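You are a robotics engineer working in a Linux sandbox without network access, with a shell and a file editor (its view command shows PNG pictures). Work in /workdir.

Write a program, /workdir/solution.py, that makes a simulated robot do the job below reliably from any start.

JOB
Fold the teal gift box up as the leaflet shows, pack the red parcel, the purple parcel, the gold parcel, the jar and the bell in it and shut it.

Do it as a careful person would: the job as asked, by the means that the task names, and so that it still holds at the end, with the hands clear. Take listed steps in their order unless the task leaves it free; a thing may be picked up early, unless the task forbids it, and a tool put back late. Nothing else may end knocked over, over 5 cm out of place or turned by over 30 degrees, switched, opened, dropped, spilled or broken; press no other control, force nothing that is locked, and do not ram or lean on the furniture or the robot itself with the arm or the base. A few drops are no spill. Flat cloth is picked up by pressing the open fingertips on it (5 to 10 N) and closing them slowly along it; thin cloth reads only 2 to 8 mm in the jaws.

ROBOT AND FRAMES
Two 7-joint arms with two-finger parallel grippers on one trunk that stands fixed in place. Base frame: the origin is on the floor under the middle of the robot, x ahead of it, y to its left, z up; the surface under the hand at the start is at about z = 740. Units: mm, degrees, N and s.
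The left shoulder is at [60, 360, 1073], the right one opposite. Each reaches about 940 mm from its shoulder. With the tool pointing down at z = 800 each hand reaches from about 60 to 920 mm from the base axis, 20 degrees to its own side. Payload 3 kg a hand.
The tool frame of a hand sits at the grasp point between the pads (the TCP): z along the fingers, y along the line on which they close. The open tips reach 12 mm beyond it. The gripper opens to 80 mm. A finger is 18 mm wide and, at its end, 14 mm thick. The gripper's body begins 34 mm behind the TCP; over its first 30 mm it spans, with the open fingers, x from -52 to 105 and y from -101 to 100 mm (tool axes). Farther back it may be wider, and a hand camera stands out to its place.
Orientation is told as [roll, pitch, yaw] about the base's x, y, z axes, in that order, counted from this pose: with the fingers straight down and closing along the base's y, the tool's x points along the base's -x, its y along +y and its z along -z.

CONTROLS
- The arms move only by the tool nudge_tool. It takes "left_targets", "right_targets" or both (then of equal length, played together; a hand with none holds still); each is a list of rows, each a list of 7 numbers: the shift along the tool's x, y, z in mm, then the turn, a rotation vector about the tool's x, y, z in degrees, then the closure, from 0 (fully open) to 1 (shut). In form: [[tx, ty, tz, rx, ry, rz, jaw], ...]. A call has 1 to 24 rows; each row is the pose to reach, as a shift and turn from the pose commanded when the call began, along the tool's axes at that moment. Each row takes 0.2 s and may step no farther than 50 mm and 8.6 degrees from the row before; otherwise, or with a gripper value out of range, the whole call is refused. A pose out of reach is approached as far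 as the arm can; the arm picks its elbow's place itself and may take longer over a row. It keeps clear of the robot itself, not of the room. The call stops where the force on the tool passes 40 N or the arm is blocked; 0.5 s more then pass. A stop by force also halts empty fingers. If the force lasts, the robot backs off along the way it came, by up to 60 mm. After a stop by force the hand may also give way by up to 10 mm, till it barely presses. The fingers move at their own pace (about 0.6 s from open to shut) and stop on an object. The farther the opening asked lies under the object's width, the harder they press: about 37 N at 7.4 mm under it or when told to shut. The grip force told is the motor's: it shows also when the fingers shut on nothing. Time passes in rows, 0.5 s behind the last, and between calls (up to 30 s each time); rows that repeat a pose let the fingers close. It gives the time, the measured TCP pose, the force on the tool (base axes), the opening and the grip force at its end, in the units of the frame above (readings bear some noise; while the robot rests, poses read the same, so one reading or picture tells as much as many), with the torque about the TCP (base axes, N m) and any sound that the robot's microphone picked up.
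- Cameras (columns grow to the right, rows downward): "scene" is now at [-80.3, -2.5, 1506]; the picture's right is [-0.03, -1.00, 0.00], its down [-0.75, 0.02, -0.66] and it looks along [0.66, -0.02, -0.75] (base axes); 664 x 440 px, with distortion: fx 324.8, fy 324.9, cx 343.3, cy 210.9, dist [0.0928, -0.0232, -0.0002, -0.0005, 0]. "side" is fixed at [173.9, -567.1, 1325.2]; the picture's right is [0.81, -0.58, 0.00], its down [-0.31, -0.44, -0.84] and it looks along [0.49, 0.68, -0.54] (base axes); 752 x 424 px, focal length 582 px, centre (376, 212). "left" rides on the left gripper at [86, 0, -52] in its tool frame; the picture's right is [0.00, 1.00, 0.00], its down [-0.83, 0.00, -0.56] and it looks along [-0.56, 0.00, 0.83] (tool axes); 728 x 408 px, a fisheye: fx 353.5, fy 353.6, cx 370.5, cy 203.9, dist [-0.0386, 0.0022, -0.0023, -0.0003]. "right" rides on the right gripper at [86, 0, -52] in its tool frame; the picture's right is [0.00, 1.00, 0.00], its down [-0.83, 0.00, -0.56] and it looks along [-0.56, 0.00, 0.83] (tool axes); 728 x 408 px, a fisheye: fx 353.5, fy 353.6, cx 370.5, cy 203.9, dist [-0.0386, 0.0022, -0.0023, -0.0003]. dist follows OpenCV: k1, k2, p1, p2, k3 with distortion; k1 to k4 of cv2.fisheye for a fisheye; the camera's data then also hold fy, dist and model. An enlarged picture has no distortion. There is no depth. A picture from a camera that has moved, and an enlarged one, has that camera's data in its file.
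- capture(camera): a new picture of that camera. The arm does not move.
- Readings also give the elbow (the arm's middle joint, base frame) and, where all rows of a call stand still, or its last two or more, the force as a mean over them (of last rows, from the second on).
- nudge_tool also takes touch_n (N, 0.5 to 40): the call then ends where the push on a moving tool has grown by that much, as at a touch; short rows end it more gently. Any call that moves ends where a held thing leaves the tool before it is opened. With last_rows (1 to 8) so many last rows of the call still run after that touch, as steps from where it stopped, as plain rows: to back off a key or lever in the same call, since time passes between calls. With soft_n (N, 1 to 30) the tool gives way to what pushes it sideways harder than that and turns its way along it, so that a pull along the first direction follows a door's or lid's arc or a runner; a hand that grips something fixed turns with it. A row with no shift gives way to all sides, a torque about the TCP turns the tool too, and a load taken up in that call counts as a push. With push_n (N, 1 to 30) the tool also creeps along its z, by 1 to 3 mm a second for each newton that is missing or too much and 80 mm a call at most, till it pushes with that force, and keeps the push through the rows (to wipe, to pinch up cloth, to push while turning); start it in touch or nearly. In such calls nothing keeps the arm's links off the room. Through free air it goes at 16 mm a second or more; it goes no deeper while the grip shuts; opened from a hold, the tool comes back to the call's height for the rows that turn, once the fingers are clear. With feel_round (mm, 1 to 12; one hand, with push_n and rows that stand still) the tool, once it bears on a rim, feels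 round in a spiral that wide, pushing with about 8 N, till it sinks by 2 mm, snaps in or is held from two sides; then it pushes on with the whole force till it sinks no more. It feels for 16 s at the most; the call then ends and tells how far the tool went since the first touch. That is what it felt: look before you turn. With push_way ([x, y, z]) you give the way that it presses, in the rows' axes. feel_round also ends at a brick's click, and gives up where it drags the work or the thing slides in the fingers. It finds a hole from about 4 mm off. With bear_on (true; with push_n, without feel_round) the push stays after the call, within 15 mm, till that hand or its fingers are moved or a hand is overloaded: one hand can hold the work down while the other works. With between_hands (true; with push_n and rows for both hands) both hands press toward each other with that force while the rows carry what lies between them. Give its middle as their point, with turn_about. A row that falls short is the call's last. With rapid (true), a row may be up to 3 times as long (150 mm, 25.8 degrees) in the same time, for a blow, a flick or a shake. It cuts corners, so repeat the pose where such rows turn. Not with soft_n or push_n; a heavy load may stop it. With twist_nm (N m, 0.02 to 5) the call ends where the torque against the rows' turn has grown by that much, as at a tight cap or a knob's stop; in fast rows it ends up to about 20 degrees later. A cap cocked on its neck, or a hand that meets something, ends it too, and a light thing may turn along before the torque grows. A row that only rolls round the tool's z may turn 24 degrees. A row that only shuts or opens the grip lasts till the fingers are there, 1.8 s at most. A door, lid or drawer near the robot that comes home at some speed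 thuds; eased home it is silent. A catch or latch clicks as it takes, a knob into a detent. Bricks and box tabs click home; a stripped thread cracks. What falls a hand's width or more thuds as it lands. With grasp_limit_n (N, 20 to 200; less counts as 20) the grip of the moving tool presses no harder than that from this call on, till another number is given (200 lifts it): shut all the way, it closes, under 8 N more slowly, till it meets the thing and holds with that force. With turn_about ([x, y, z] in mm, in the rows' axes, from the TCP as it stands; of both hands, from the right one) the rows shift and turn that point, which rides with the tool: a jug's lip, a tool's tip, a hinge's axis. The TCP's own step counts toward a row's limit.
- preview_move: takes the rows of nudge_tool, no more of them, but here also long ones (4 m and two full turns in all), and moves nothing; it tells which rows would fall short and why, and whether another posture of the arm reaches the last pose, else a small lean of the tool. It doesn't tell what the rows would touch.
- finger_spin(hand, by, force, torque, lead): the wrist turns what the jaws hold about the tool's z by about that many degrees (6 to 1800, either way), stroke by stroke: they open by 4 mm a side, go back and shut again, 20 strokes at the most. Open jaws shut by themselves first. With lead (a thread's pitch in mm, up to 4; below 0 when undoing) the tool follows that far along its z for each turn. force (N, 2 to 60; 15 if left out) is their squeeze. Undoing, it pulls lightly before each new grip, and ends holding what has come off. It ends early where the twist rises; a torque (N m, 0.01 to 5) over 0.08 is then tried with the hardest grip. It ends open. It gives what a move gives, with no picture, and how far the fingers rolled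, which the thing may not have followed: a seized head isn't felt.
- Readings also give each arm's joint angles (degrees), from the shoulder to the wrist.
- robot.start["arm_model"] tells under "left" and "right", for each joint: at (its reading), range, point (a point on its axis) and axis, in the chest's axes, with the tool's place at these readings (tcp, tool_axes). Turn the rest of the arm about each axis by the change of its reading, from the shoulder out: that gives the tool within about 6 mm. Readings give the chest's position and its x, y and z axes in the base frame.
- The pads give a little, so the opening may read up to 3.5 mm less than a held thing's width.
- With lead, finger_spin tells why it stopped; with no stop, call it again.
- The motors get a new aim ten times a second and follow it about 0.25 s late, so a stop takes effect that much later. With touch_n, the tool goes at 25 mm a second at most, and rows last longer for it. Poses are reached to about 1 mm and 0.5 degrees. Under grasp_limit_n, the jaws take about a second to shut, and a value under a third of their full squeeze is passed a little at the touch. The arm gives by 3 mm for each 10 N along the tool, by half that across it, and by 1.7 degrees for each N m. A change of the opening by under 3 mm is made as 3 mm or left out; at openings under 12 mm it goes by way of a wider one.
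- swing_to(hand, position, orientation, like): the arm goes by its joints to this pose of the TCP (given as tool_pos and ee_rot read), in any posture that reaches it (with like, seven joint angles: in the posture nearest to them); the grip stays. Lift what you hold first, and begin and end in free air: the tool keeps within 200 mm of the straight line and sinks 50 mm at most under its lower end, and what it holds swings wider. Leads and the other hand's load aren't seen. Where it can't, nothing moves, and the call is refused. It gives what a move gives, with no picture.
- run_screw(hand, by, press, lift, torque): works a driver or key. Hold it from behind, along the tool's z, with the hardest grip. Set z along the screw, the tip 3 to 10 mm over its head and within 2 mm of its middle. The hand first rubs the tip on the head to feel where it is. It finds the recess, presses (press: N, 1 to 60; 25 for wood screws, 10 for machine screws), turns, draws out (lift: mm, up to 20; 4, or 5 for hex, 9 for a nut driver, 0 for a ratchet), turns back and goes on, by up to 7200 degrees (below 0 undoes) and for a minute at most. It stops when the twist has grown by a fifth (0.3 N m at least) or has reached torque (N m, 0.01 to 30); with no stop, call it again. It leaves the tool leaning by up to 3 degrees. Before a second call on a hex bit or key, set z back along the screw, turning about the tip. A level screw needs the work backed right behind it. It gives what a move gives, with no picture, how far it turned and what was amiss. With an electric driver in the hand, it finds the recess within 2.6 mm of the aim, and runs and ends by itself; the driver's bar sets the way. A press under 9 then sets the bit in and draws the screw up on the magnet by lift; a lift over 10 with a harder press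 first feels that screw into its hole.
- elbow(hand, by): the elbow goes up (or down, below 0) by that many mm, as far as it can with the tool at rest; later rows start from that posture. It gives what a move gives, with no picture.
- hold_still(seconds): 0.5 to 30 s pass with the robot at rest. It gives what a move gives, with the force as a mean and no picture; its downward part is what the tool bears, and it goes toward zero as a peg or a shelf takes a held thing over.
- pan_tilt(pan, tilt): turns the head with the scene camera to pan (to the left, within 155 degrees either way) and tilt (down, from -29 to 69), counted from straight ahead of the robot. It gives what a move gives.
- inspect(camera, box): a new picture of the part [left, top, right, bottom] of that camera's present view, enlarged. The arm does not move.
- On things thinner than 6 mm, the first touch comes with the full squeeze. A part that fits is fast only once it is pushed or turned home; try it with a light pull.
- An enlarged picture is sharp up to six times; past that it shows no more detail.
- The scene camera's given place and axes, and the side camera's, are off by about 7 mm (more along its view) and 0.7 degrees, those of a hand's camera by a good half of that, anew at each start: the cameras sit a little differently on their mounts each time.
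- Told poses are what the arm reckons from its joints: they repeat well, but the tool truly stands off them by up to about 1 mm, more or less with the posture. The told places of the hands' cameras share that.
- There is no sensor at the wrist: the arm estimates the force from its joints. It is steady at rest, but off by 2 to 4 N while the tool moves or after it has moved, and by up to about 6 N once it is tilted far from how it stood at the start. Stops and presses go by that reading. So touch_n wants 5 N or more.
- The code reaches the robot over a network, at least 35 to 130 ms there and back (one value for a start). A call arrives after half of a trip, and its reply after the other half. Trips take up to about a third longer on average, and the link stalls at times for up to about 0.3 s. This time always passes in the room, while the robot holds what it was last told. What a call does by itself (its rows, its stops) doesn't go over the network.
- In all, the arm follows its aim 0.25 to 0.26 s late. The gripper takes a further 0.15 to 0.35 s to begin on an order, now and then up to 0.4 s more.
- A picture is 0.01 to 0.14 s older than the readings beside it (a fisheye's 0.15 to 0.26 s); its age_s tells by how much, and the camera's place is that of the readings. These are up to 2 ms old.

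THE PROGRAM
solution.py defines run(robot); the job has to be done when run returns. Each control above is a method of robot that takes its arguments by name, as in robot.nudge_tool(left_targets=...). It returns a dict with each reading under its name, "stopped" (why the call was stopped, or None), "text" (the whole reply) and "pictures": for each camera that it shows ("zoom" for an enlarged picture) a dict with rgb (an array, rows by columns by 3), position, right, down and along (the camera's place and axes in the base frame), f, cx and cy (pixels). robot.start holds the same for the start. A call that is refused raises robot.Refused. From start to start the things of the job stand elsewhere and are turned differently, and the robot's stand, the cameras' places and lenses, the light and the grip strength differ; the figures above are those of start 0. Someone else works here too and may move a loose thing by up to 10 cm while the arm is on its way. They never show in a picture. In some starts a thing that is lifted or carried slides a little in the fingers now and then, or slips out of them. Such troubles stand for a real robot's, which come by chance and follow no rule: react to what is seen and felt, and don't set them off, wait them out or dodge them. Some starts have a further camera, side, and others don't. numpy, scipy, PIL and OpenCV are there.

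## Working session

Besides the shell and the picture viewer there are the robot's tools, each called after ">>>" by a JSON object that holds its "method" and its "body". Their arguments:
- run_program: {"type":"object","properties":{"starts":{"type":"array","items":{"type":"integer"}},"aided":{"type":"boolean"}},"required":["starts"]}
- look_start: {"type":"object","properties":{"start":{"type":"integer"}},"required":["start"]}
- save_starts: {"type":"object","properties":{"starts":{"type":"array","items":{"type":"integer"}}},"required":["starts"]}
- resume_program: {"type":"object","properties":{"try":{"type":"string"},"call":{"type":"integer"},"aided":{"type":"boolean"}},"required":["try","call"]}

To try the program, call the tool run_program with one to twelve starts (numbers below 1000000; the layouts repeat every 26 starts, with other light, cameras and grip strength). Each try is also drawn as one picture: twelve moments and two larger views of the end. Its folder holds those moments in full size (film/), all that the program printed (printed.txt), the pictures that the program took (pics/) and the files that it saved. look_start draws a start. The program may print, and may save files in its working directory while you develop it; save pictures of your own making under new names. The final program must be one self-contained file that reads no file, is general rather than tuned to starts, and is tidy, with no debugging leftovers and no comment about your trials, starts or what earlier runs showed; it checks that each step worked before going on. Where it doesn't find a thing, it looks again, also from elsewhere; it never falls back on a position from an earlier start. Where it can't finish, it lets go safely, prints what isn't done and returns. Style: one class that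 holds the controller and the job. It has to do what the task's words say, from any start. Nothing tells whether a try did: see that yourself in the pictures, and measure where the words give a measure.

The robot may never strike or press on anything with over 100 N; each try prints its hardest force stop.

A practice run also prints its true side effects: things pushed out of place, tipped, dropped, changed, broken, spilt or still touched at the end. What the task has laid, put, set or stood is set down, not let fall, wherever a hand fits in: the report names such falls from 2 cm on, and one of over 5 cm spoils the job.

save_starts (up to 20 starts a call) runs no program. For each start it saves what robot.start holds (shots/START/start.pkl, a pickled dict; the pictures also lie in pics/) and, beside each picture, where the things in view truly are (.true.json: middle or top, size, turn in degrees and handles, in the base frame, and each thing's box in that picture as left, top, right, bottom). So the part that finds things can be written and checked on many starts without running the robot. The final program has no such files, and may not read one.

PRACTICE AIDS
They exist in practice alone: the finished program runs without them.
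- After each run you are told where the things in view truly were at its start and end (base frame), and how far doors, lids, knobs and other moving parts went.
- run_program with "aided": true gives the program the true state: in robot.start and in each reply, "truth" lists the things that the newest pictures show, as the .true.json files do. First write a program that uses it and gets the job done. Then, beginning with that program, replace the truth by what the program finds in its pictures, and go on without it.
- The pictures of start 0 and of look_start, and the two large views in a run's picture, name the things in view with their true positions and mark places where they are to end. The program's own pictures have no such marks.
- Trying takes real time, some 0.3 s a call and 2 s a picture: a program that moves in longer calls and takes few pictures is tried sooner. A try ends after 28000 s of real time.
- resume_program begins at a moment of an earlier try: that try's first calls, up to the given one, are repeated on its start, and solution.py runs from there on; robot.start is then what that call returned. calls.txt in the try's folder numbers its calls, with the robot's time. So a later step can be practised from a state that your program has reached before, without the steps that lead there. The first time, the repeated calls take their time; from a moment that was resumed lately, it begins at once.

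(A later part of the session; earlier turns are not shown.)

>>> {"method": "run_program", "body": {"starts": [7,11,16,1029,13,15,22,2,5,12,20,1018], "aided": true}}

```text
start 7: the program ran to its end; ended at 815 s after 536 calls; force stops 1, the hardest at 40 N; side effects: none; picture: runs/098_start7/film.png
truly, at the start (base frame, mm): teal gift box middle [666.0, 207.0, 741.0], turned -28.0 degrees; red parcel middle [825.0, -292.0, 757.0], turned -111.0 degrees; teal gift box inside top [667.0, 208.0, 743.0], turned -28.0 degrees; purple parcel middle [653.0, -138.0, 757.0], turned -75.0 degrees; gold parcel middle [894.0, -152.0, 757.0], turned -103.0 degrees; jar middle [559.0, -95.0, 756.0], turned 145.0 degrees; bell middle [614.0, -244.0, 757.0], turned -4.0 degrees; yellow seat middle [603.0, -395.0, 751.0], turned 3.0 degrees; red saddle middle [698.0, -395.0, 760.0], turned -5.0 degrees; teal gift box front wall middle [621.0, 121.0, 741.0], turned to -0.0 degrees (shut 90.0, open 0.0); teal gift box wall top middle [608.0, 98.0, 741.0], turned to -0.0 degrees (shut 90.0, open 0.0); teal gift box back wall middle [712.0, 292.0, 741.0], turned to -0.0 degrees (shut 90.0, open 0.0); teal gift box left side middle [539.0, 274.0, 741.0], turned to 0.0 degrees (shut 90.0, open 0.0); teal gift box inner wall middle [596.0, 76.0, 741.0], turned to 0.0 degrees (shut 90.0, open 0.0); teal gift box left front ear middle [492.0, 187.0, 741.0], turned to -0.0 degrees (shut 90.0, open 0.0); red wheel with axle middle [618.0, -520.0, 768.0], turned -69.0 degrees
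truly, at the end (base frame, mm): teal gift box middle [589.0, 153.0, 741.0], turned -90.0 degrees; red parcel middle [594.0, 230.0, 760.0], turned -180.0 degrees; teal gift box inside top [591.0, 153.0, 743.0], turned -90.0 degrees; purple parcel middle [593.0, 180.0, 760.0], turned -180.0 degrees; gold parcel middle [592.0, 80.0, 760.0], turned -180.0 degrees; jar middle [565.0, 130.0, 759.0], turned 167.0 degrees; bell middle [618.0, 131.0, 760.0], turned 34.0 degrees; rattle middle [573.0, 615.0, 780.0], turned -90.0 degrees; red wheel with axle middle [618.0, -520.0, 768.0], turned -69.0 degrees; yellow seat middle [603.0, -395.0, 751.0], turned 3.0 degrees; red wheel with axle middle [698.0, -520.0, 768.0], turned -69.0 degrees; silver parcel middle [573.0, 730.0, 757.0], turned -88.0 degrees; red saddle middle [698.0, -395.0, 760.0], turned -5.0 degrees; teal gift box left side middle [590.0, 275.0, 764.0], turned to 89.9 degrees (shut 90.0, open 0.0); teal gift box left lid wing middle [595.0, 271.0, 768.0], turned to 87.6 degrees (shut 90.0, open 0.0); teal gift box left front ear middle [519.0, 247.0, 764.0], turned to 89.6 degrees (shut 90.0, open 0.0)
truly, parts that move: teal gift box front wall turns from 90 (shut) to 0 (open) degrees: -0 at the start, -0.1 to 91.3 on the way, 89.4 at the end; teal gift box wall top turns from 90 (shut) to 0 (open) degrees: -0 at the start, -0 to 99.4 on the way, 82 at the end; teal gift box back wall turns from 90 (shut) to 0 (open) degrees: -0 at the start, -1.5 to 90.5 on the way, 87.3 at the end; teal gift box left side turns from 90 (shut) to 0 (open) degrees: 0 at the start, 0 to 159.1 on the way, 89.9 at the end; teal gift box inner wall turns from 90 (shut) to 0 (open) degrees: 0 at the start, 0 to 105.3 on the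 way, 97 at the end; teal gift box left front ear turns from 90 (shut) to 0 (open) degrees: -0 at the start, -73.4 to 157.5 on the way, 89.6 at the end; teal gift box left lid wing turns from 90 (shut) to 0 (open) degrees: 0 at the start, 0 to 93.8 on the way, 87.6 at the end; teal gift box left back ear turns from 90 (shut) to 0 (open) degrees: 0 at the start, -73.4 to 161.5 on the way, 89.4 at the end

start 11: the program ran to its end; ended at 762 s after 531 calls; force stops 0; side effects: none; picture: runs/098_start11/film.png
truly, at the start (base frame, mm): teal gift box middle [643.0, 151.0, 741.0], turned 8.0 degrees; red parcel middle [519.0, -153.0, 757.0], turned 127.0 degrees; teal gift box inside top [643.0, 153.0, 743.0], turned 8.0 degrees; purple parcel middle [649.0, -58.0, 757.0], turned -178.0 degrees; gold parcel middle [903.0, -130.0, 757.0], turned 158.0 degrees; jar middle [765.0, -83.0, 756.0], turned -78.0 degrees; bell middle [681.0, -208.0, 757.0], turned 112.0 degrees; yellow seat middle [553.0, -345.0, 751.0], turned 3.0 degrees; red saddle middle [648.0, -345.0, 760.0], turned -5.0 degrees; teal gift box back wall middle [630.0, 247.0, 741.0], turned to -0.0 degrees (shut 90.0, open 0.0); teal gift box lid middle [617.0, 338.0, 741.0], turned to 0.0 degrees (shut 90.0, open 0.0); red wheel with axle middle [568.0, -470.0, 768.0], turned -69.0 degrees; teal gift box left back ear middle [487.0, 227.0, 741.0], turned to 0.0 degrees (shut 90.0, open 0.0); red wheel with axle middle [648.0, -470.0, 768.0], turned -69.0 degrees; teal gift box left lid wing middle [484.0, 322.0, 741.0], turned to 0.0 degrees (shut 90.0, open 0.0); teal gift box lid flap middle [605.0, 424.0, 741.0], turned to 0.0 degrees (shut 90.0, open 0.0)
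truly, at the end (base frame, mm): teal gift box middle [541.0, 203.0, 741.0], turned -91.0 degrees; red parcel middle [548.0, 281.0, 760.0], turned 179.0 degrees; teal gift box inside top [543.0, 203.0, 743.0], turned -91.0 degrees; purple parcel middle [543.0, 231.0, 760.0], turned 179.0 degrees; gold parcel middle [546.0, 130.0, 760.0], turned 180.0 degrees; jar middle [520.0, 183.0, 759.0], turned -49.0 degrees; bell middle [573.0, 180.0, 760.0], turned 148.0 degrees; rattle middle [523.0, 665.0, 780.0], turned -90.0 degrees; red wheel with axle middle [568.0, -470.0, 768.0], turned -69.0 degrees; red wheel with axle middle [648.0, -470.0, 768.0], turned -69.0 degrees; teal gift box left side middle [542.0, 324.0, 764.0], turned to 90.3 degrees (shut 90.0, open 0.0); teal gift box left lid wing middle [547.0, 320.0, 767.0], turned to 87.7 degrees (shut 90.0, open 0.0); yellow seat middle [553.0, -345.0, 751.0], turned 3.0 degrees; teal gift box left front ear middle [471.0, 296.0, 764.0], turned to 89.6 degrees (shut 90.0, open 0.0); silver parcel middle [523.0, 780.0, 757.0], turned -88.0 degrees; red saddle middle [648.0, -345.0, 760.0], turned -5.0 degrees
truly, parts that move: teal gift box back wall turns from 90 (shut) to 0 (open) degrees: -0 at the start, -1.4 to 90.5 on the way, 87.7 at the end; teal gift box lid turns from 90 (shut) to 0 (open) degrees: 0 at the start, -0.1 to 94 on the way, 94 at the end; teal gift box left back ear turns from 90 (shut) to 0 (open) degrees: 0 at the start, -72.8 to 161.3 on the way, 89.4 at the end; teal gift box left lid wing turns from 90 (shut) to 0 (open) degrees: 0 at the start, 0 to 93.7 on the way, 87.7 at the end; teal gift box lid flap turns from 90 (shut) to 0 (open) degrees: 0 at the start, -2.3 to 116.7 on the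 way, 85.7 at the end; teal gift box right back ear turns from 90 (shut) to 0 (open) degrees: 0 at the start, -73.5 to 159.3 on the way, 89.5 at the end; teal gift box front wall turns from 90 (shut) to 0 (open) degrees: -0 at the start, -0.2 to 91.4 on the way, 89.4 at the end; teal gift box right side turns from 90 (shut) to 0 (open) degrees: 0 at the start, 0 to 159.1 on the way, 91.2 at the end

start 16: the program ran to its end; ended at 802 s after 531 calls; force stops 2, the hardest at 40 N; side effects: none; picture: runs/098_start16/film.png
truly, at the start (base frame, mm): teal gift box middle [494.0, 215.0, 741.0], turned -5.0 degrees; red parcel middle [560.0, -41.0, 757.0], turned 110.0 degrees; teal gift box inside top [494.0, 217.0, 743.0], turned -5.0 degrees; purple parcel middle [629.0, -195.0, 757.0], turned 131.0 degrees; gold parcel middle [670.0, -65.0, 757.0], turned -3.0 degrees; jar middle [416.0, -87.0, 756.0], turned 151.0 degrees; bell middle [771.0, -152.0, 757.0], turned -109.0 degrees; teal gift box right side middle [638.0, 203.0, 741.0], turned to 0.0 degrees (shut 90.0, open 0.0); teal gift box right back ear middle [646.0, 299.0, 741.0], turned to 0.0 degrees (shut 90.0, open 0.0); teal gift box right front ear middle [630.0, 104.0, 741.0], turned to -0.0 degrees (shut 90.0, open 0.0); teal gift box back wall middle [502.0, 311.0, 741.0], turned to -0.0 degrees (shut 90.0, open 0.0); wish box leaflet middle [882.0, 186.0, 873.0], turned -94.0 degrees; red saddle middle [548.0, -295.0, 760.0], turned -5.0 degrees; wooden elephant middle [664.0, -402.0, 791.0], turned -86.0 degrees; teal gift box front wall middle [486.0, 118.0, 741.0], turned to -0.0 degrees (shut 90.0, open 0.0); teal gift box right lid wing middle [643.0, 395.0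, 741.0], turned to 0.0 degrees (shut 90.0, open 0.0)
truly, at the end (base frame, mm): teal gift box middle [458.0, 268.0, 741.0], turned -89.0 degrees; red parcel middle [461.0, 347.0, 760.0], turned 1.0 degrees; teal gift box inside top [459.0, 268.0, 743.0], turned -89.0 degrees; purple parcel middle [460.0, 297.0, 760.0], turned -179.0 degrees; gold parcel middle [466.0, 196.0, 760.0], turned 1.0 degrees; jar middle [437.0, 245.0, 759.0], turned 166.0 degrees; bell middle [489.0, 246.0, 760.0], turned -74.0 degrees; teal gift box left lid wing middle [459.0, 386.0, 771.0], turned to 87.8 degrees (shut 90.0, open 0.0); red wheel with axle middle [468.0, -420.0, 768.0], turned -69.0 degrees; teal gift box left side middle [455.0, 389.0, 764.0], turned to 90.5 degrees (shut 90.0, open 0.0); rattle middle [423.0, 715.0, 780.0], turned -90.0 degrees; red wheel with axle middle [548.0, -420.0, 768.0], turned -69.0 degrees; teal gift box left back ear middle [527.0, 365.0, 764.0], turned to 89.4 degrees (shut 90.0, open 0.0); wooden elephant middle [664.0, -402.0, 791.0], turned -86.0 degrees; teal gift box left front ear middle [385.0, 359.0, 764.0], turned to 89.6 degrees (shut 90.0, open 0.0); teal gift box lid middle [465.0, 268.0, 788.0], turned to 91.8 degrees (shut 90.0, open 0.0)
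truly, parts that move: teal gift box right side turns from 90 (shut) to 0 (open) degrees: 0 at the start, 0 to 158.3 on the way, 91 at the end; teal gift box right back ear turns from 90 (shut) to 0 (open) degrees: 0 at the start, -70.8 to 159.4 on the way, 89.4 at the end; teal gift box right front ear turns from 90 (shut) to 0 (open) degrees: -0 at the start, -70.9 to 158.3 on the way, 89.6 at the end; teal gift box back wall turns from 90 (shut) to 0 (open) degrees: -0 at the start, -2 to 90.5 on the way, 87.1 at the end; teal gift box front wall turns from 90 (shut) to 0 (open) degrees: -0 at the start, -0 to 90.9 on the way, 89.4 at the end; teal gift box right lid wing turns from 90 (shut) to 0 (open) degrees: 0 at the start, -0.6 to 100.7 on the way, 87.9 at the end; teal gift box lid flap turns from 90 (shut) to 0 (open) degrees: 0 at the start, -3 to 114.3 on the way, 87.5 at the end; teal gift box lid turns from 90 (shut) to 0 (open) degrees: 0 at the start, -0.1 to 91.8 on the way, 91.8 at the end

start 1029: the program ran to its end; ended at 767 s after 529 calls; force stops 0; side effects: none; picture: runs/098_start1029/film.png
truly, at the start (base frame, mm): teal gift box middle [712.0, 212.0, 741.0], turned 17.0 degrees; red parcel middle [594.0, -11.0, 757.0], turned 12.0 degrees; teal gift box inside top [712.0, 214.0, 743.0], turned 17.0 degrees; purple parcel middle [690.0, -199.0, 757.0], turned 44.0 degrees; gold parcel middle [812.0, -119.0, 757.0], turned 54.0 degrees; jar middle [731.0, -17.0, 756.0], turned 89.0 degrees; bell middle [603.0, -94.0, 757.0], turned 66.0 degrees; teal gift box left back ear middle [546.0, 261.0, 741.0], turned to 0.0 degrees (shut 90.0, open 0.0); teal gift box left side middle [575.0, 170.0, 741.0],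 turned to 0.0 degrees (shut 90.0, open 0.0); yellow seat middle [553.0, -295.0, 751.0], turned 3.0 degrees; red saddle middle [648.0, -295.0, 760.0], turned -5.0 degrees; teal gift box left lid wing middle [528.0, 355.0, 741.0], turned to 0.0 degrees (shut 90.0, open 0.0); teal gift box back wall middle [684.0, 305.0, 741.0], turned to -0.0 degrees (shut 90.0, open 0.0); teal gift box left front ear middle [604.0, 75.0, 741.0], turned to -0.0 degrees (shut 90.0, open 0.0); red wheel with axle middle [568.0, -420.0, 768.0], turned -69.0 degrees; teal gift box lid middle [656.0, 392.0, 741.0], turned to 0.0 degrees (shut 90.0, open 0.0)
truly, at the end (base frame, mm): teal gift box middle [541.0, 251.0, 741.0], turned -91.0 degrees; red parcel middle [556.0, 332.0, 760.0], turned -8.0 degrees; teal gift box inside top [542.0, 251.0, 743.0], turned -91.0 degrees; purple parcel middle [550.0, 282.0, 760.0], turned -8.0 degrees; gold parcel middle [546.0, 181.0, 760.0], turned -1.0 degrees; jar middle [520.0, 229.0, 759.0], turned 110.0 degrees; bell middle [572.0, 229.0, 760.0], turned 89.0 degrees; rattle middle [523.0, 715.0, 780.0], turned -90.0 degrees; red wheel with axle middle [568.0, -420.0, 768.0], turned -69.0 degrees; teal gift box left lid wing middle [547.0, 369.0, 768.0], turned to 87.6 degrees (shut 90.0, open 0.0); teal gift box left side middle [543.0, 373.0, 764.0], turned to 89.9 degrees (shut 90.0, open 0.0); teal gift box left front ear middle [471.0, 346.0, 764.0], turned to 89.6 degrees (shut 90.0, open 0.0); red wheel with axle middle [648.0, -420.0, 768.0], turned -69.0 degrees; teal gift box left back ear middle [613.0, 346.0, 764.0], turned to 89.4 degrees (shut 90.0, open 0.0); teal gift box wall top middle [470.0, 253.0, 787.0], turned to 81.9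 degrees (shut 90.0, open 0.0); yellow seat middle [553.0, -295.0, 751.0], turned 3.0 degrees
truly, parts that move: teal gift box left back ear turns from 90 (shut) to 0 (open) degrees: 0 at the start, -72.1 to 162.2 on the way, 89.4 at the end; teal gift box left side turns from 90 (shut) to 0 (open) degrees: 0 at the start, 0 to 158.7 on the way, 89.9 at the end; teal gift box left lid wing turns from 90 (shut) to 0 (open) degrees: 0 at the start, 0 to 93.5 on the way, 87.6 at the end; teal gift box back wall turns from 90 (shut) to 0 (open) degrees: -0 at the start, -1.4 to 90.5 on the way, 87.2 at the end; teal gift box left front ear turns from 90 (shut) to 0 (open) degrees: -0 at the start, -72.1 to 159.9 on the way, 89.6 at the end; teal gift box lid turns from 90 (shut) to 0 (open) degrees: 0 at the start, -0.1 to 94 on the way, 94 at the end; teal gift box lid flap turns from 90 (shut) to 0 (open) degrees: 0 at the start, -2.7 to 116.5 on the way, 85.7 at the end; teal gift box front wall turns from 90 (shut) to 0 (open) degrees: -0 at the start, -0.2 to 91.3 on the way, 89.4 at the end

start 13: the program ran to its end; ended at 277 s after 172 calls; force stops 0; side effects: none; picture: runs/098_start13/film.png
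truly, at the start (base frame, mm): teal gift box middle [402.0, 179.0, 741.0], turned 19.0 degrees; red parcel middle [299.0, -54.0, 757.0], turned -152.0 degrees; teal gift box inside top [401.0, 180.0, 743.0], turned 19.0 degrees; purple parcel middle [625.0, -159.0, 757.0], turned -20.0 degrees; gold parcel middle [253.0, -198.0, 757.0], turned 94.0 degrees; jar middle [460.0, -80.0, 756.0], turned -15.0 degrees; bell middle [456.0, -173.0, 757.0], turned 2.0 degrees; wooden elephant middle [514.0, -452.0, 791.0], turned -86.0 degrees; red saddle middle [398.0, -345.0, 760.0], turned -5.0 degrees; wish box leaflet middle [716.0, 140.0, 873.0], turned -91.0 degrees; teal gift box right front ear middle [570.0, 132.0, 741.0], turned to -0.0 degrees (shut 90.0, open 0.0); teal gift box right side middle [538.0, 226.0, 741.0], turned to 0.0 degrees (shut 90.0, open 0.0); red wheel with axle middle [398.0, -470.0, 768.0], turned -69.0 degrees; teal gift box front wall middle [433.0, 87.0, 741.0], turned to -0.0 degrees (shut 90.0, open 0.0); teal gift box wall top middle [441.0, 63.0, 741.0], turned to -0.0 degrees (shut 90.0, open 0.0); teal gift box inner wall middle [450.0, 39.0, 741.0], turned to 0.0 degrees (shut 90.0, open 0.0)
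truly, at the end (base frame, mm): teal gift box middle [310.0, 126.0, 741.0], turned -91.0 degrees; red parcel middle [747.0, -204.0, 757.0], turned -149.0 degrees; teal gift box inside top [312.0, 126.0, 743.0], turned -91.0 degrees; purple parcel middle [625.0, -159.0, 757.0], turned -20.0 degrees; gold parcel middle [253.0, -198.0, 757.0], turned 94.0 degrees; jar middle [371.0, -88.0, 757.0], turned 32.0 degrees; bell middle [456.0, -173.0, 757.0], turned 2.0 degrees; teal gift box left side middle [312.0, 260.0, 760.0], turned to 56.6 degrees (shut 90.0, open 0.0); teal gift box back wall middle [407.0, 125.0, 742.0], turned to 0.1 degrees (shut 90.0, open 0.0); teal gift box left back ear middle [408.0, 259.0, 760.0], turned to 0.0 degrees (shut 90.0, open 0.0); teal gift box front wall middle [213.0, 127.0, 742.0], turned to 0.2 degrees (shut 90.0, open 0.0); teal gift box left front ear middle [212.0, 261.0, 760.0], turned to -0.0 degrees (shut 90.0, open 0.0); teal gift box wall top middle [188.0, 127.0, 742.0], turned to -0.1 degrees (shut 90.0, open 0.0); teal gift box right back ear middle [381.0, 30.0, 763.0], turned to 88.5 degrees (shut 90.0, open 0.0); teal gift box right front ear middle [238.0, 34.0, 763.0], turned to 88.6 degrees (shut 90.0, open 0.0); teal gift box right side middle [309.0, 5.0, 764.0], turned to 92.0 degrees (shut 90.0, open 0.0)
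truly, parts that move: teal gift box right front ear turns from 90 (shut) to 0 (open) degrees: -0 at the start, -76.7 to 164.3 on the way, 88.6 at the end; teal gift box right side turns from 90 (shut) to 0 (open) degrees: 0 at the start, 0 to 160.1 on the way, 92 at the end; teal gift box front wall turns from 90 (shut) to 0 (open) degrees: -0 at the start, -0 to 0.2 on the way, 0.2 at the end; teal gift box wall top turns from 90 (shut) to 0 (open) degrees: -0 at the start, -0.1 to -0 on the way, -0.1 at the end; teal gift box inner wall turns from 90 (shut) to 0 (open) degrees: 0 at the start, 0 to 0.6 on the way, 0.6 at the end; teal gift box right lid wing turns from 90 (shut) to 0 (open) degrees: 0 at the start, 0 to 0.5 on the way, 0.5 at the end; teal gift box lid flap turns from 90 (shut) to 0 (open) degrees: 0 at the start, 0 to 0 on the way, -0 at the end; teal gift box right back ear turns from 90 (shut) to 0 (open) degrees: 0 at the start, -76.7 to 171.9 on the way, 88.5 at the end

start 15: the program ran to its end; ended at 740 s after 511 calls; force stops 0; side effects: none; picture: runs/098_start15/film.png
truly, at the start (base frame, mm): teal gift box middle [712.0, 212.0, 741.0], turned 17.0 degrees; red parcel middle [594.0, -11.0, 757.0], turned 12.0 degrees; teal gift box inside top [712.0, 214.0, 743.0], turned 17.0 degrees; purple parcel middle [690.0, -199.0, 757.0], turned 44.0 degrees; gold parcel middle [812.0, -119.0, 757.0], turned 54.0 degrees; jar middle [731.0, -17.0, 756.0], turned 89.0 degrees; bell middle [603.0, -94.0, 757.0], turned 66.0 degrees; yellow seat middle [553.0, -295.0, 751.0], turned 3.0 degrees; teal gift box left lid wing middle [528.0, 355.0, 741.0], turned to 0.0 degrees (shut 90.0, open 0.0); teal gift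 box left back ear middle [546.0, 261.0, 741.0], turned to 0.0 degrees (shut 90.0, open 0.0); red saddle middle [648.0, -295.0, 760.0], turned -5.0 degrees; red wheel with axle middle [568.0, -420.0, 768.0], turned -69.0 degrees; teal gift box lid middle [656.0, 392.0, 741.0], turned to 0.0 degrees (shut 90.0, open 0.0); teal gift box back wall middle [684.0, 305.0, 741.0], turned to -0.0 degrees (shut 90.0, open 0.0); red wheel with axle middle [648.0, -420.0, 768.0], turned -69.0 degrees; teal gift box left side middle [575.0, 170.0, 741.0], turned to 0.0 degrees (shut 90.0, open 0.0)
truly, at the end (base frame, mm): teal gift box middle [541.0, 239.0, 741.0], turned -90.0 degrees; red parcel middle [547.0, 318.0, 760.0], turned 0.0 degrees; teal gift box inside top [543.0, 239.0, 743.0], turned -90.0 degrees; purple parcel middle [546.0, 268.0, 760.0], turned 0.0 degrees; gold parcel middle [550.0, 167.0, 760.0], turned 0.0 degrees; jar middle [522.0, 218.0, 759.0], turned 111.0 degrees; bell middle [574.0, 218.0, 760.0], turned 90.0 degrees; rattle middle [523.0, 715.0, 780.0], turned -90.0 degrees; red wheel with axle middle [568.0, -420.0, 768.0], turned -69.0 degrees; teal gift box left lid wing middle [547.0, 356.0, 768.0], turned to 87.8 degrees (shut 90.0, open 0.0); teal gift box left side middle [542.0, 360.0, 764.0], turned to 90.7 degrees (shut 90.0, open 0.0); teal gift box left front ear middle [471.0, 332.0, 764.0], turned to 89.6 degrees (shut 90.0, open 0.0); red wheel with axle middle [648.0, -420.0, 768.0], turned -69.0 degrees; teal gift box left back ear middle [613.0, 334.0, 764.0], turned to 89.4 degrees (shut 90.0, open 0.0); yellow seat middle [553.0, -295.0, 751.0], turned 3.0 degrees; teal gift box wall top middle [470.0, 239.0, 787.0], turned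 to 81.7 degrees (shut 90.0, open 0.0)
truly, parts that move: teal gift box left lid wing turns from 90 (shut) to 0 (open) degrees: 0 at the start, 0 to 95.1 on the way, 87.8 at the end; teal gift box left back ear turns from 90 (shut) to 0 (open) degrees: 0 at the start, -73.6 to 163 on the way, 89.4 at the end; teal gift box lid turns from 90 (shut) to 0 (open) degrees: 0 at the start, -0.2 to 93.6 on the way, 93.6 at the end; teal gift box back wall turns from 90 (shut) to 0 (open) degrees: -0 at the start, -1.4 to 90.5 on the way, 87.2 at the end; teal gift box left side turns from 90 (shut) to 0 (open) degrees: 0 at the start, 0 to 159.2 on the way, 90.7 at the end; teal gift box lid flap turns from 90 (shut) to 0 (open) degrees: 0 at the start, -2.6 to 116.2 on the way, 86 at the end; teal gift box front wall turns from 90 (shut) to 0 (open) degrees: -0 at the start, -0.2 to 91.2 on the way, 89.4 at the end; teal gift box right side turns from 90 (shut) to 0 (open) degrees: 0 at the start, 0 to 158.2 on the way, 90.3 at the end

start 22: the program ran to its end; ended at 758 s after 512 calls; force stops 1, the hardest at 40 N; side effects: none; picture: runs/098_start22/film.png
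truly, at the start (base frame, mm): teal gift box middle [624.0, 137.0, 741.0], turned 13.0 degrees; red parcel middle [517.0, -176.0, 757.0], turned -88.0 degrees; teal gift box inside top [624.0, 139.0, 743.0], turned 13.0 degrees; purple parcel middle [592.0, -138.0, 757.0], turned -88.0 degrees; gold parcel middle [789.0, -227.0, 757.0], turned 17.0 degrees; jar middle [443.0, -190.0, 756.0], turned -75.0 degrees; bell middle [695.0, -138.0, 757.0], turned 152.0 degrees; red saddle middle [598.0, -395.0, 760.0], turned -5.0 degrees; yellow seat middle [503.0, -395.0, 751.0], turned 3.0 degrees; red wheel with axle middle [598.0, -520.0, 768.0], turned -69.0 degrees; red wheel with axle middle [518.0, -520.0, 768.0], turned -69.0 degrees; wooden elephant middle [714.0, -502.0, 791.0], turned -86.0 degrees; teal gift box back wall middle [602.0, 231.0, 741.0], turned to -0.0 degrees (shut 90.0, open 0.0); teal gift box left back ear middle [462.0, 197.0, 741.0], turned to 0.0 degrees (shut 90.0, open 0.0); teal gift box left side middle [484.0, 104.0, 741.0], turned to 0.0 degrees (shut 90.0, open 0.0); teal gift box lid middle [580.0, 320.0, 741.0], turned to 0.0 degrees (shut 90.0, open 0.0)
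truly, at the end (base frame, mm): teal gift box middle [489.0, 178.0, 741.0], turned -90.0 degrees; red parcel middle [496.0, 257.0, 760.0], turned 180.0 degrees; teal gift box inside top [491.0, 178.0, 743.0], turned -90.0 degrees; purple parcel middle [492.0, 207.0, 760.0], turned 180.0 degrees; gold parcel middle [494.0, 106.0, 760.0], turned -1.0 degrees; jar middle [469.0, 156.0, 759.0], turned -48.0 degrees; bell middle [521.0, 157.0, 760.0], turned -177.0 degrees; rattle middle [473.0, 615.0, 780.0], turned -90.0 degrees; red wheel with axle middle [518.0, -520.0, 768.0], turned -69.0 degrees; red wheel with axle middle [598.0, -520.0, 768.0], turned -69.0 degrees; yellow seat middle [503.0, -395.0, 751.0], turned 3.0 degrees; red saddle middle [598.0, -395.0, 760.0], turned -5.0 degrees; silver parcel middle [473.0, 730.0, 757.0], turned -88.0 degrees; wooden elephant middle [714.0, -502.0, 791.0], turned -86.0 degrees; teal gift box left lid wing middle [494.0, 295.0, 768.0], turned to 87.8 degrees (shut 90.0, open 0.0); teal gift box left side middle [490.0, 299.0, 764.0], turned to 90.8 degrees (shut 90.0, open 0.0)
truly, parts that move: teal gift box back wall turns from 90 (shut) to 0 (open) degrees: -0 at the start, -1.4 to 90.5 on the way, 87.2 at the end; teal gift box left back ear turns from 90 (shut) to 0 (open) degrees: 0 at the start, -73.8 to 159.3 on the way, 89.4 at the end; teal gift box left side turns from 90 (shut) to 0 (open) degrees: 0 at the start, 0 to 159.2 on the way, 90.8 at the end; teal gift box lid turns from 90 (shut) to 0 (open) degrees: 0 at the start, -0.1 to 93.6 on the way, 93.6 at the end; teal gift box lid flap turns from 90 (shut) to 0 (open) degrees: 0 at the start, -2.5 to 114.8 on the way, 86 at the end; teal gift box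 right back ear turns from 90 (shut) to 0 (open) degrees: 0 at the start, -73.1 to 160 on the way, 89.4 at the end; teal gift box right side turns from 90 (shut) to 0 (open) degrees: 0 at the start, 0 to 159 on the way, 90.4 at the end; teal gift box front wall turns from 90 (shut) to 0 (open) degrees: -0 at the start, -0 to 91 on the way, 89.4 at the end

start 2: the program ran to its end; ended at 748 s after 501 calls; force stops 0; side effects: none; picture: runs/098_start2/film.png
truly, at the start (base frame, mm): teal gift box middle [532.0, 159.0, 741.0], turned 18.0 degrees; red parcel middle [470.0, -79.0, 757.0], turned -2.0 degrees; teal gift box inside top [531.0, 160.0, 743.0], turned 18.0 degrees; purple parcel middle [808.0, -160.0, 757.0], turned -145.0 degrees; gold parcel middle [656.0, -165.0, 757.0], turned 176.0 degrees; jar middle [466.0, -269.0, 756.0], turned 79.0 degrees; bell middle [437.0, -186.0, 757.0], turned 104.0 degrees; red saddle middle [548.0, -395.0, 760.0], turned -5.0 degrees; teal gift box right side middle [669.0, 204.0, 741.0], turned to 0.0 degrees (shut 90.0, open 0.0); yellow seat middle [453.0, -395.0, 751.0], turned 3.0 degrees; teal gift box right back ear middle [639.0, 295.0, 741.0], turned to 0.0 degrees (shut 90.0, open 0.0); teal gift box right front ear middle [700.0, 109.0, 741.0], turned to -0.0 degrees (shut 90.0, open 0.0); teal gift box back wall middle [502.0, 251.0, 741.0], turned to -0.0 degrees (shut 90.0, open 0.0); teal gift box front wall middle [562.0, 67.0, 741.0], turned to -0.0 degrees (shut 90.0, open 0.0); wish box leaflet middle [905.0, 138.0, 873.0], turned -93.0 degrees; red wheel with axle middle [548.0, -520.0, 768.0], turned -69.0 degrees
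truly, at the end (base frame, mm): teal gift box middle [483.0, 215.0, 741.0], turned -90.0 degrees; red parcel middle [489.0, 294.0, 760.0], turned -1.0 degrees; teal gift box inside top [485.0, 215.0, 743.0], turned -90.0 degrees; purple parcel middle [487.0, 244.0, 760.0], turned 179.0 degrees; gold parcel middle [486.0, 144.0, 760.0], turned 180.0 degrees; jar middle [460.0, 193.0, 759.0], turned 116.0 degrees; bell middle [512.0, 194.0, 760.0], turned 130.0 degrees; rattle middle [423.0, 615.0, 780.0], turned -90.0 degrees; red wheel with axle middle [468.0, -520.0, 768.0], turned -69.0 degrees; red wheel with axle middle [548.0, -520.0, 768.0], turned -69.0 degrees; wooden elephant middle [664.0, -502.0, 791.0], turned -86.0 degrees; red saddle middle [548.0, -395.0, 760.0], turned -5.0 degrees; yellow seat middle [453.0, -395.0, 751.0], turned 3.0 degrees; teal gift box left lid wing middle [489.0, 333.0, 768.0], turned to 87.7 degrees (shut 90.0, open 0.0); teal gift box left side middle [484.0, 337.0, 764.0], turned to 90.4 degrees (shut 90.0, open 0.0); silver parcel middle [423.0, 730.0, 757.0], turned -88.0 degrees
truly, parts that move: teal gift box right side turns from 90 (shut) to 0 (open) degrees: 0 at the start, 0 to 159.1 on the way, 91.2 at the end; teal gift box right back ear turns from 90 (shut) to 0 (open) degrees: 0 at the start, -73.4 to 160.5 on the way, 89.4 at the end; teal gift box right front ear turns from 90 (shut) to 0 (open) degrees: -0 at the start, -73.4 to 158.1 on the way, 89.6 at the end; teal gift box back wall turns from 90 (shut) to 0 (open) degrees: -0 at the start, -1.8 to 90.5 on the way, 87.2 at the end; teal gift box front wall turns from 90 (shut) to 0 (open) degrees: -0 at the start, -0 to 91.1 on the way, 89.4 at the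 end; teal gift box lid flap turns from 90 (shut) to 0 (open) degrees: 0 at the start, -2.7 to 115.5 on the way, 85.7 at the end; teal gift box lid turns from 90 (shut) to 0 (open) degrees: -0 at the start, -0.1 to 93.9 on the way, 93.9 at the end; teal gift box left side turns from 90 (shut) to 0 (open) degrees: 0 at the start, 0 to 159.2 on the way, 90.4 at the end

start 5: the program ran to its end; ended at 759 s after 513 calls; force stops 0; side effects: none; picture: runs/098_start5/film.png
truly, at the start (base frame, mm): teal gift box middle [567.0, 217.0, 741.0], turned 20.0 degrees; red parcel middle [529.0, -145.0, 757.0], turned 115.0 degrees; teal gift box inside top [567.0, 218.0, 743.0], turned 20.0 degrees; purple parcel middle [636.0, -83.0, 757.0], turned -103.0 degrees; gold parcel middle [775.0, -158.0, 757.0], turned -3.0 degrees; jar middle [431.0, -193.0, 756.0], turned 93.0 degrees; bell middle [480.0, -26.0, 757.0], turned -41.0 degrees; red saddle middle [598.0, -345.0, 760.0], turned -5.0 degrees; yellow seat middle [503.0, -345.0, 751.0], turned 3.0 degrees; red wheel with axle middle [518.0, -470.0, 768.0], turned -69.0 degrees; red wheel with axle middle [598.0, -470.0, 768.0], turned -69.0 degrees; teal gift box front wall middle [600.0, 126.0, 741.0], turned to -0.0 degrees (shut 90.0, open 0.0); teal gift box wall top middle [609.0, 101.0, 741.0], turned to -0.0 degrees (shut 90.0, open 0.0); teal gift box inner wall middle [617.0, 77.0, 741.0], turned to -0.0 degrees (shut 90.0, open 0.0); teal gift box back wall middle [534.0, 308.0, 741.0], turned to -0.0 degrees (shut 90.0, open 0.0); wooden elephant middle [714.0, -452.0, 791.0], turned -86.0 degrees
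truly, at the end (base frame, mm): teal gift box middle [498.0, 197.0, 741.0], turned -91.0 degrees; red parcel middle [507.0, 274.0, 760.0], turned -1.0 degrees; teal gift box inside top [500.0, 197.0, 743.0], turned -91.0 degrees; purple parcel middle [505.0, 224.0, 760.0], turned 179.0 degrees; gold parcel middle [506.0, 123.0, 760.0], turned -1.0 degrees; jar middle [480.0, 174.0, 759.0], turned 118.0 degrees; bell middle [531.0, 173.0, 760.0], turned -30.0 degrees; rattle middle [473.0, 665.0, 780.0], turned -90.0 degrees; red wheel with axle middle [518.0, -470.0, 768.0], turned -69.0 degrees; red wheel with axle middle [598.0, -470.0, 768.0], turned -69.0 degrees; yellow seat middle [503.0, -345.0, 751.0], turned 3.0 degrees; wooden elephant middle [714.0, -452.0, 791.0], turned -86.0 degrees; teal gift box left side middle [501.0, 318.0, 764.0], turned to 90.2 degrees (shut 90.0, open 0.0); teal gift box left lid wing middle [505.0, 315.0, 767.0], turned to 87.7 degrees (shut 90.0, open 0.0); red saddle middle [598.0, -345.0, 760.0], turned -5.0 degrees; silver parcel middle [473.0, 780.0, 757.0], turned -88.0 degrees
truly, parts that move: teal gift box front wall turns from 90 (shut) to 0 (open) degrees: -0 at the start, -0.1 to 91.2 on the way, 89.4 at the end; teal gift box wall top turns from 90 (shut) to 0 (open) degrees: -0 at the start, -0 to 99 on the way, 82.1 at the end; teal gift box inner wall turns from 90 (shut) to 0 (open) degrees: -0 at the start, -0 to 109.1 on the way, 96.9 at the end; teal gift box back wall turns from 90 (shut) to 0 (open) degrees: -0 at the start, -1.4 to 90.5 on the way, 87.3 at the end; teal gift box lid flap turns from 90 (shut) to 0 (open) degrees: 0 at the start, -2.2 to 114.4 on the way, 85.1 at the end; teal gift box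 lid turns from 90 (shut) to 0 (open) degrees: -0 at the start, -0.1 to 94.5 on the way, 94.5 at the end; teal gift box right lid wing turns from 90 (shut) to 0 (open) degrees: 0 at the start, 0 to 100.7 on the way, 87.7 at the end; teal gift box left back ear turns from 90 (shut) to 0 (open) degrees: 0 at the start, -75.4 to 158.6 on the way, 89.4 at the end

start 12: the program ran to its end; ended at 889 s after 577 calls; force stops 0; side effects: none; picture: runs/098_start12/film.png
truly, at the start (base frame, mm): teal gift box middle [601.0, 323.0, 741.0], turned 14.0 degrees; red parcel middle [496.0, 24.0, 757.0], turned -20.0 degrees; teal gift box inside top [601.0, 324.0, 743.0], turned 14.0 degrees; purple parcel middle [595.0, -87.0, 757.0], turned -45.0 degrees; gold parcel middle [774.0, 47.0, 757.0], turned -115.0 degrees; jar middle [817.0, -78.0, 756.0], turned 142.0 degrees; bell middle [698.0, -48.0, 757.0], turned -92.0 degrees; teal gift box back wall middle [578.0, 417.0, 741.0], turned to -0.0 degrees (shut 90.0, open 0.0); teal gift box front wall middle [625.0, 229.0, 741.0], turned to -0.0 degrees (shut 90.0, open 0.0); teal gift box wall top middle [631.0, 204.0, 741.0], turned to -0.0 degrees (shut 90.0, open 0.0); teal gift box left side middle [462.0, 288.0, 741.0], turned to 0.0 degrees (shut 90.0, open 0.0); teal gift box right side middle [741.0, 357.0, 741.0], turned to 0.0 degrees (shut 90.0, open 0.0); teal gift box left back ear middle [439.0, 381.0, 741.0], turned to 0.0 degrees (shut 90.0, open 0.0); teal gift box inner wall middle [637.0, 179.0, 741.0], turned to 0.0 degrees (shut 90.0, open 0.0); teal gift box right back ear middle [718.0, 451.0, 741.0], turned to 0.0 degrees (shut 90.0, open 0.0); teal gift box lid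 middle [556.0, 505.0, 741.0], turned to 0.0 degrees (shut 90.0, open 0.0)
truly, at the end (base frame, mm): teal gift box middle [484.0, 278.0, 741.0], turned -90.0 degrees; red parcel middle [489.0, 358.0, 760.0], turned 0.0 degrees; teal gift box inside top [486.0, 278.0, 743.0], turned -90.0 degrees; purple parcel middle [487.0, 308.0, 760.0], turned 0.0 degrees; gold parcel middle [489.0, 208.0, 760.0], turned 180.0 degrees; jar middle [462.0, 257.0, 759.0], turned 166.0 degrees; teal gift box left lid wing middle [490.0, 396.0, 767.0], turned to 87.6 degrees (shut 90.0, open 0.0); teal gift box left side middle [485.0, 400.0, 764.0], turned to 89.9 degrees (shut 90.0, open 0.0); teal gift box left front ear middle [414.0, 372.0, 764.0], turned to 89.6 degrees (shut 90.0, open 0.0); teal gift box left back ear middle [556.0, 374.0, 764.0], turned to 89.4 degrees (shut 90.0, open 0.0); red wheel with axle middle [518.0, -370.0, 768.0], turned -69.0 degrees; rattle middle [473.0, 765.0, 780.0], turned -90.0 degrees; red wheel with axle middle [598.0, -370.0, 768.0], turned -69.0 degrees; teal gift box lid middle [491.0, 278.0, 784.0], turned to 94.4 degrees (shut 90.0, open 0.0); teal gift box wall top middle [413.0, 279.0, 787.0], turned to 82.9 degrees (shut 90.0, open 0.0); teal gift box inner wall middle [417.0, 279.0, 765.0], turned to 96.2 degrees (shut 90.0, open 0.0)
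truly, parts that move: teal gift box back wall turns from 90 (shut) to 0 (open) degrees: -0 at the start, -1.3 to 90.5 on the way, 87.3 at the end; teal gift box front wall turns from 90 (shut) to 0 (open) degrees: -0 at the start, -0.3 to 91.1 on the way, 89.4 at the end; teal gift box wall top turns from 90 (shut) to 0 (open) degrees: -0 at the start, -0 to 99.4 on the way, 82.9 at the end; teal gift box left side turns from 90 (shut) to 0 (open) degrees: 0 at the start, 0 to 159.2 on the way, 89.9 at the end; teal gift box right side turns from 90 (shut) to 0 (open) degrees: 0 at the start, 0 to 159.5 on the way, 91.1 at the end; teal gift box left back ear turns from 90 (shut) to 0 (open) degrees: 0 at the start, -73.7 to 161.5 on the way, 89.4 at the end; teal gift box inner wall turns from 90 (shut) to 0 (open) degrees: 0 at the start, 0 to 107.4 on the way, 96.2 at the end; teal gift box right back ear turns from 90 (shut) to 0 (open) degrees: 0 at the start, -74.6 to 160.6 on the way, 89.4 at the end

start 20: the program ran to its end; ended at 939 s after 598 calls; force stops 1, the hardest at 40 N; side effects: none; picture: runs/098_start20/film.png
truly, at the start (base frame, mm): teal gift box middle [716.0, 222.0, 741.0], turned -1.0 degrees; red parcel middle [679.0, -84.0, 757.0], turned -72.0 degrees; teal gift box inside top [716.0, 223.0, 743.0], turned -1.0 degrees; purple parcel middle [697.0, -227.0, 757.0], turned -68.0 degrees; gold parcel middle [885.0, -185.0, 757.0], turned 151.0 degrees; jar middle [613.0, -191.0, 756.0], turned 149.0 degrees; bell middle [778.0, -214.0, 757.0], turned -80.0 degrees; yellow seat middle [653.0, -345.0, 751.0], turned 3.0 degrees; red saddle middle [748.0, -345.0, 760.0], turned -5.0 degrees; red wheel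 with axle middle [668.0, -470.0, 768.0], turned -69.0 degrees; teal gift box left side middle [572.0, 224.0, 741.0], turned to 0.0 degrees (shut 90.0, open 0.0); teal gift box left front ear middle [570.0, 125.0, 741.0], turned to -0.0 degrees (shut 90.0, open 0.0); red wheel with axle middle [748.0, -470.0, 768.0], turned -69.0 degrees; teal gift box front wall middle [714.0, 125.0, 741.0], turned to -0.0 degrees (shut 90.0, open 0.0); teal gift box left back ear middle [574.0, 321.0, 741.0], turned to 0.0 degrees (shut 90.0, open 0.0); teal gift box wall top middle [713.0, 99.0, 741.0], turned to -0.0 degrees (shut 90.0, open 0.0)
truly, at the end (base frame, mm): teal gift box middle [632.0, 218.0, 741.0], turned -91.0 degrees; red parcel middle [644.0, 296.0, 760.0], turned 179.0 degrees; teal gift box inside top [633.0, 218.0, 743.0], turned -91.0 degrees; purple parcel middle [645.0, 245.0, 760.0], turned -1.0 degrees; gold parcel middle [646.0, 146.0, 760.0], turned 179.0 degrees; jar middle [614.0, 195.0, 759.0], turned 177.0 degrees; bell middle [672.0, 195.0, 760.0], turned -43.0 degrees; rattle middle [623.0, 665.0, 780.0], turned -90.0 degrees; red wheel with axle middle [668.0, -470.0, 768.0], turned -69.0 degrees; teal gift box left front ear middle [563.0, 313.0, 764.0], turned to 89.6 degrees (shut 90.0, open 0.0); teal gift box left side middle [635.0, 340.0, 764.0], turned to 89.9 degrees (shut 90.0, open 0.0); teal gift box left lid wing middle [639.0, 336.0, 768.0], turned to 87.6 degrees (shut 90.0, open 0.0); yellow seat middle [653.0, -345.0, 751.0], turned 3.0 degrees; red wheel with axle middle [748.0, -470.0, 768.0], turned -69.0 degrees; silver parcel middle [623.0, 780.0, 757.0], turned -88.0 degrees; teal gift box wall top middle [561.0, 220.0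, 787.0], turned to 82.0 degrees (shut 90.0, open 0.0)
truly, parts that move: teal gift box left side turns from 90 (shut) to 0 (open) degrees: 0 at the start, 0 to 158.4 on the way, 89.9 at the end; teal gift box left front ear turns from 90 (shut) to 0 (open) degrees: -0 at the start, -71.2 to 158.5 on the way, 89.6 at the end; teal gift box front wall turns from 90 (shut) to 0 (open) degrees: -0 at the start, -0.1 to 91.3 on the way, 89.4 at the end; teal gift box left back ear turns from 90 (shut) to 0 (open) degrees: 0 at the start, -71.2 to 161.3 on the way, 89.4 at the end; teal gift box wall top turns from 90 (shut) to 0 (open) degrees: -0 at the start, -0 to 99.3 on the way, 82 at the end; teal gift box left lid wing turns from 90 (shut) to 0 (open) degrees: 0 at the start, 0 to 93.9 on the way, 87.6 at the end; teal gift box lid flap turns from 90 (shut) to 0 (open) degrees: 0 at the start, -2.5 to 117.6 on the way, 86 at the end; teal gift box lid turns from 90 (shut) to 0 (open) degrees: 0 at the start, -0.2 to 93.5 on the way, 93.5 at the end

start 1018: the program ran to its end; ended at 745 s after 528 calls; force stops 0; side effects: none; picture: runs/098_start1018/film.png
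truly, at the start (base frame, mm): teal gift box middle [588.0, 320.0, 741.0], turned -1.0 degrees; red parcel middle [481.0, -34.0, 757.0], turned -64.0 degrees; teal gift box inside top [588.0, 321.0, 743.0], turned -1.0 degrees; purple parcel middle [633.0, -62.0, 757.0], turned -171.0 degrees; gold parcel middle [603.0, 37.0, 757.0], turned -161.0 degrees; jar middle [593.0, -154.0, 756.0], turned 86.0 degrees; bell middle [761.0, -70.0, 757.0], turned 112.0 degrees; teal gift box front wall middle [586.0, 223.0, 741.0], turned to -0.0 degrees (shut 90.0, open 0.0); teal gift box wall top middle [586.0, 197.0, 741.0], turned to -0.0 degrees (shut 90.0, open 0.0); teal gift box left front ear middle [442.0, 223.0, 741.0], turned to -0.0 degrees (shut 90.0, open 0.0); teal gift box inner wall middle [585.0, 172.0, 741.0], turned to 0.0 degrees (shut 90.0, open 0.0); teal gift box left side middle [444.0, 323.0, 741.0], turned to 0.0 degrees (shut 90.0, open 0.0); red saddle middle [598.0, -245.0, 760.0], turned -5.0 degrees; teal gift box back wall middle [590.0, 416.0, 741.0], turned to -0.0 degrees (shut 90.0, open 0.0); teal gift box left back ear middle [446.0, 419.0, 741.0], turned to 0.0 degrees (shut 90.0, open 0.0); teal gift box right front ear middle [730.0, 218.0, 741.0], turned to -0.0 degrees (shut 90.0, open 0.0)
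truly, at the end (base frame, mm): teal gift box middle [552.0, 231.0, 741.0], turned -91.0 degrees; red parcel middle [560.0, 310.0, 760.0], turned 179.0 degrees; teal gift box inside top [553.0, 231.0, 743.0], turned -91.0 degrees; purple parcel middle [556.0, 260.0, 760.0], turned 179.0 degrees; gold parcel middle [556.0, 159.0, 760.0], turned 179.0 degrees; jar middle [531.0, 210.0, 759.0], turned 114.0 degrees; bell middle [584.0, 211.0, 760.0], turned 139.0 degrees; red wheel with axle middle [518.0, -370.0, 768.0], turned -69.0 degrees; teal gift box left lid wing middle [558.0, 349.0, 768.0], turned to 87.8 degrees (shut 90.0, open 0.0); teal gift box left side middle [554.0, 353.0, 764.0], turned to 91.0 degrees (shut 90.0, open 0.0); rattle middle [473.0, 765.0, 780.0], turned -90.0 degrees; teal gift box left front ear middle [482.0, 325.0, 764.0], turned to 89.6 degrees (shut 90.0, open 0.0); red wheel with axle middle [598.0, -370.0, 768.0], turned -69.0 degrees; teal gift box left back ear middle [624.0, 326.0, 763.0], turned to 89.4 degrees (shut 90.0, open 0.0); wooden elephant middle [714.0, -351.0, 791.0], turned -86.0 degrees; green guard middle [573.0, -802.0, 762.0], turned -90.0 degrees
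truly, parts that move: teal gift box front wall turns from 90 (shut) to 0 (open) degrees: -0 at the start, -0.3 to 91.1 on the way, 89.4 at the end; teal gift box wall top turns from 90 (shut) to 0 (open) degrees: -0 at the start, -0 to 99.3 on the way, 81.7 at the end; teal gift box left front ear turns from 90 (shut) to 0 (open) degrees: -0 at the start, -73.9 to 164.1 on the way, 89.6 at the end; teal gift box inner wall turns from 90 (shut) to 0 (open) degrees: 0 at the start, 0 to 109.1 on the way, 97.3 at the end; teal gift box left side turns from 90 (shut) to 0 (open) degrees: 0 at the start, 0 to 159.2 on the way, 91 at the end; teal gift box back wall turns from 90 (shut) to 0 (open) degrees: -0 at the start, -1.4 to 90.5 on the way, 87.2 at the end; teal gift box left back ear turns from 90 (shut) to 0 (open) degrees: 0 at the start, -73.8 to 160 on the way, 89.4 at the end; teal gift box right front ear turns from 90 (shut) to 0 (open) degrees: -0 at the start, -72.6 to 158.8 on the way, 89.6 at the end
```

```bash
cd /workdir; ./q 150 '!!|STOP|Error|shut\?' | grep -v "left the tool" | cut -c1-170
```

```text
03:03:25
== 098_start1018
!! pack_presents: the purple parcel has been moved
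 #465 shut? False BW37/39 LID3/0 FL/60
 #479 shut? False BW37/39 LID4/0 FL/60
 #526 shut? True BW87/87 LID93/94 FL/86
!! Done.
== 098_start1029
!! pack_presents: the purple parcel is not in the grip
 #466 shut? False BW39/39 LID1/0 FL/59
 #480 shut? False BW38/39 LID2/0 FL/59
 #527 shut? True BW89/87 LID91/94 FL/86
!! Done.
== 098_start11
 #468 shut? False BW37/39 LID4/0 FL/59
 #482 shut? False BW37/39 LID4/0 FL/59
 #529 shut? True BW89/88 LID102/94 FL/86
!! Done.
== 098_start12
 #94 prise:935 STOP short by 2.0 mm and 3.0 degrees)
 #96 prise:937 STOP short by 3.0 mm and 3.0 degrees)
!! prise: a pose is out of reach
 #97 back_off:642 STOP short by 7.0 mm and 0.0 degrees)
 #516 shut? False BW39/39 LID1/0 FL/60
 #530 shut? False BW39/39 LID1/0 FL/60
 #574 shut? True BW89/87 LID101/94 FL/85
!! Done.
== 098_start13
 #161 fold_side:1050 STOP short by 15.0 mm and 0.0 degrees)
!! fold_side: a pose is out of reach
 #162 back_off:642 STOP short by 18.0 mm and 0.0 degrees)
 #164 park:629 STOP short by 36.0 mm and 0.0 degrees)
!! fold_side: a pose is out of reach
 #165 back_off:642 STOP short by 19.0 mm and 0.0 degrees)
 #167 park:629 STOP short by 36.0 mm and 0.0 degrees)
!! fold_side: a pose is out of reach
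 #168 back_off:642 STOP short by 19.0 mm and 0.0 degrees)
 #169 park:629 STOP short by 36.0 mm and 0.0 degrees)
!! fold_side: a pose is out of reach
 #170 back_off:642 STOP short by 19.0 mm and 0.0 degrees)
 #171 park:629 STOP short by 36.0 mm and 0.0 degrees)
!! park: a pose is out of reach
 #172 back_off:642 STOP short by 19.0 mm and 0.0 degrees)
!! Not done: fold the right side and its ears; fold the left side and its ears; fold and lock the front wall; fold the back wall, flap and wings; pack
== 098_start15
 #451 shut? False BW39/39 LID1/0 FL/59
 #466 shut? False BW39/39 LID1/0 FL/59
 #509 shut? True BW88/87 LID104/94 FL/86
!! Done.
== 098_start16
 #137 fold_ear:1016 STOP stopped in row 10 (right hand): the force on the tool passed its limit at 40 N (the readings are from after the stop); the co
!! fold_side: stopped in row 10 (right hand): the force on the tool passed its limit at 40 N (the readings are from after the stop); the commanded pos
 #162 fold_ear:1016 STOP stopped in row 7 (right hand): the force on the tool passed its limit at 40 N (the readings are from after the stop); the com
!! fold_side: stopped in row 7 (right hand): the force on the tool passed its limit at 40 N (the readings are from after the stop); the commanded pose
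 #468 shut? False BW37/40 LID4/0 FL/59
 #482 shut? False BW38/40 LID4/0 FL/59
 #529 shut? True BW88/87 LID92/92 FL/88
!! Done.
== 098_start2
!! pack_presents: the gold parcel has been moved
 #437 shut? False BW37/40 LID5/0 FL/59
 #451 shut? False BW37/40 LID5/0 FL/59
 #498 shut? True BW89/87 LID92/94 FL/86
!! Done.
== 098_start20
 #383 lower:581 STOP stopped in row 14 (right hand): the force on the tool changed by as much as was asked; the commanded pose now lies on the row's l
 #457 shut? False BW38/40 LID3/0 FL/60
 #485 shut? False BW39/39 LID2/0 FL/59
 #507 enter_wings:1562 STOP stopped in row 8 (left hand): the force on the tool passed its limit at 40 N (the readings are from after the stop); the c
!! shut: stopped in row 8 (left hand): the force on the tool passed its limit at 40 N (the readings are from after the stop); the commanded pose is no
 #517 shut? False BW45/90 LID29/22 FL/59
 #549 shut? False BW48/46 LID20/22 FL/59
 #596 shut? True BW87/87 LID103/94 FL/86
!! Done.
== 098_start22
 #216 fold_front:1151 STOP stopped in row 2 (left hand): the force on the tool passed its limit at 40 N (the readings are from after the stop); the co
!! fold_front: stopped in row 2 (left hand): the force on the tool passed its limit at 40 N (the readings are from after the stop); the commanded pose
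 #448 shut? False BW39/40 LID2/0 FL/59
 #462 shut? False BW39/40 LID1/0 FL/59
 #509 shut? True BW87/87 LID100/94 FL/86
!! Done.
== 098_start5
 #450 shut? False BW39/38 LID0/0 FL/59
 #464 shut? False BW38/38 LID1/0 FL/59
 #511 shut? True BW87/87 LID104/94 FL/85
!! Done.
== 098_start7
!! rock: the side's edge is not between the fingers
 #93 rock:905 STOP stopped in row 7 (right hand): the force on the tool passed its limit at 40 N (the readings are from after the stop); the commanded
!! rock: stopped in row 7 (right hand): the force on the tool passed its limit at 40 N (the readings are from after the stop); the commanded pose is n
 #401 lower:581 STOP stopped in row 14 (right hand): the force on the tool changed by as much as was asked; the commanded pose now lies on the row's l
 #402 lower:581 STOP stopped in row 3 (right hand): the force on the tool changed by as much as was asked; the commanded pose now lies on the row's li
 #474 shut? False BW36/39 LID3/0 FL/59
 #487 shut? False BW36/39 LID3/0 FL/59
 #534 shut? True BW86/87 LID115/94 FL/86
!! Done.
```

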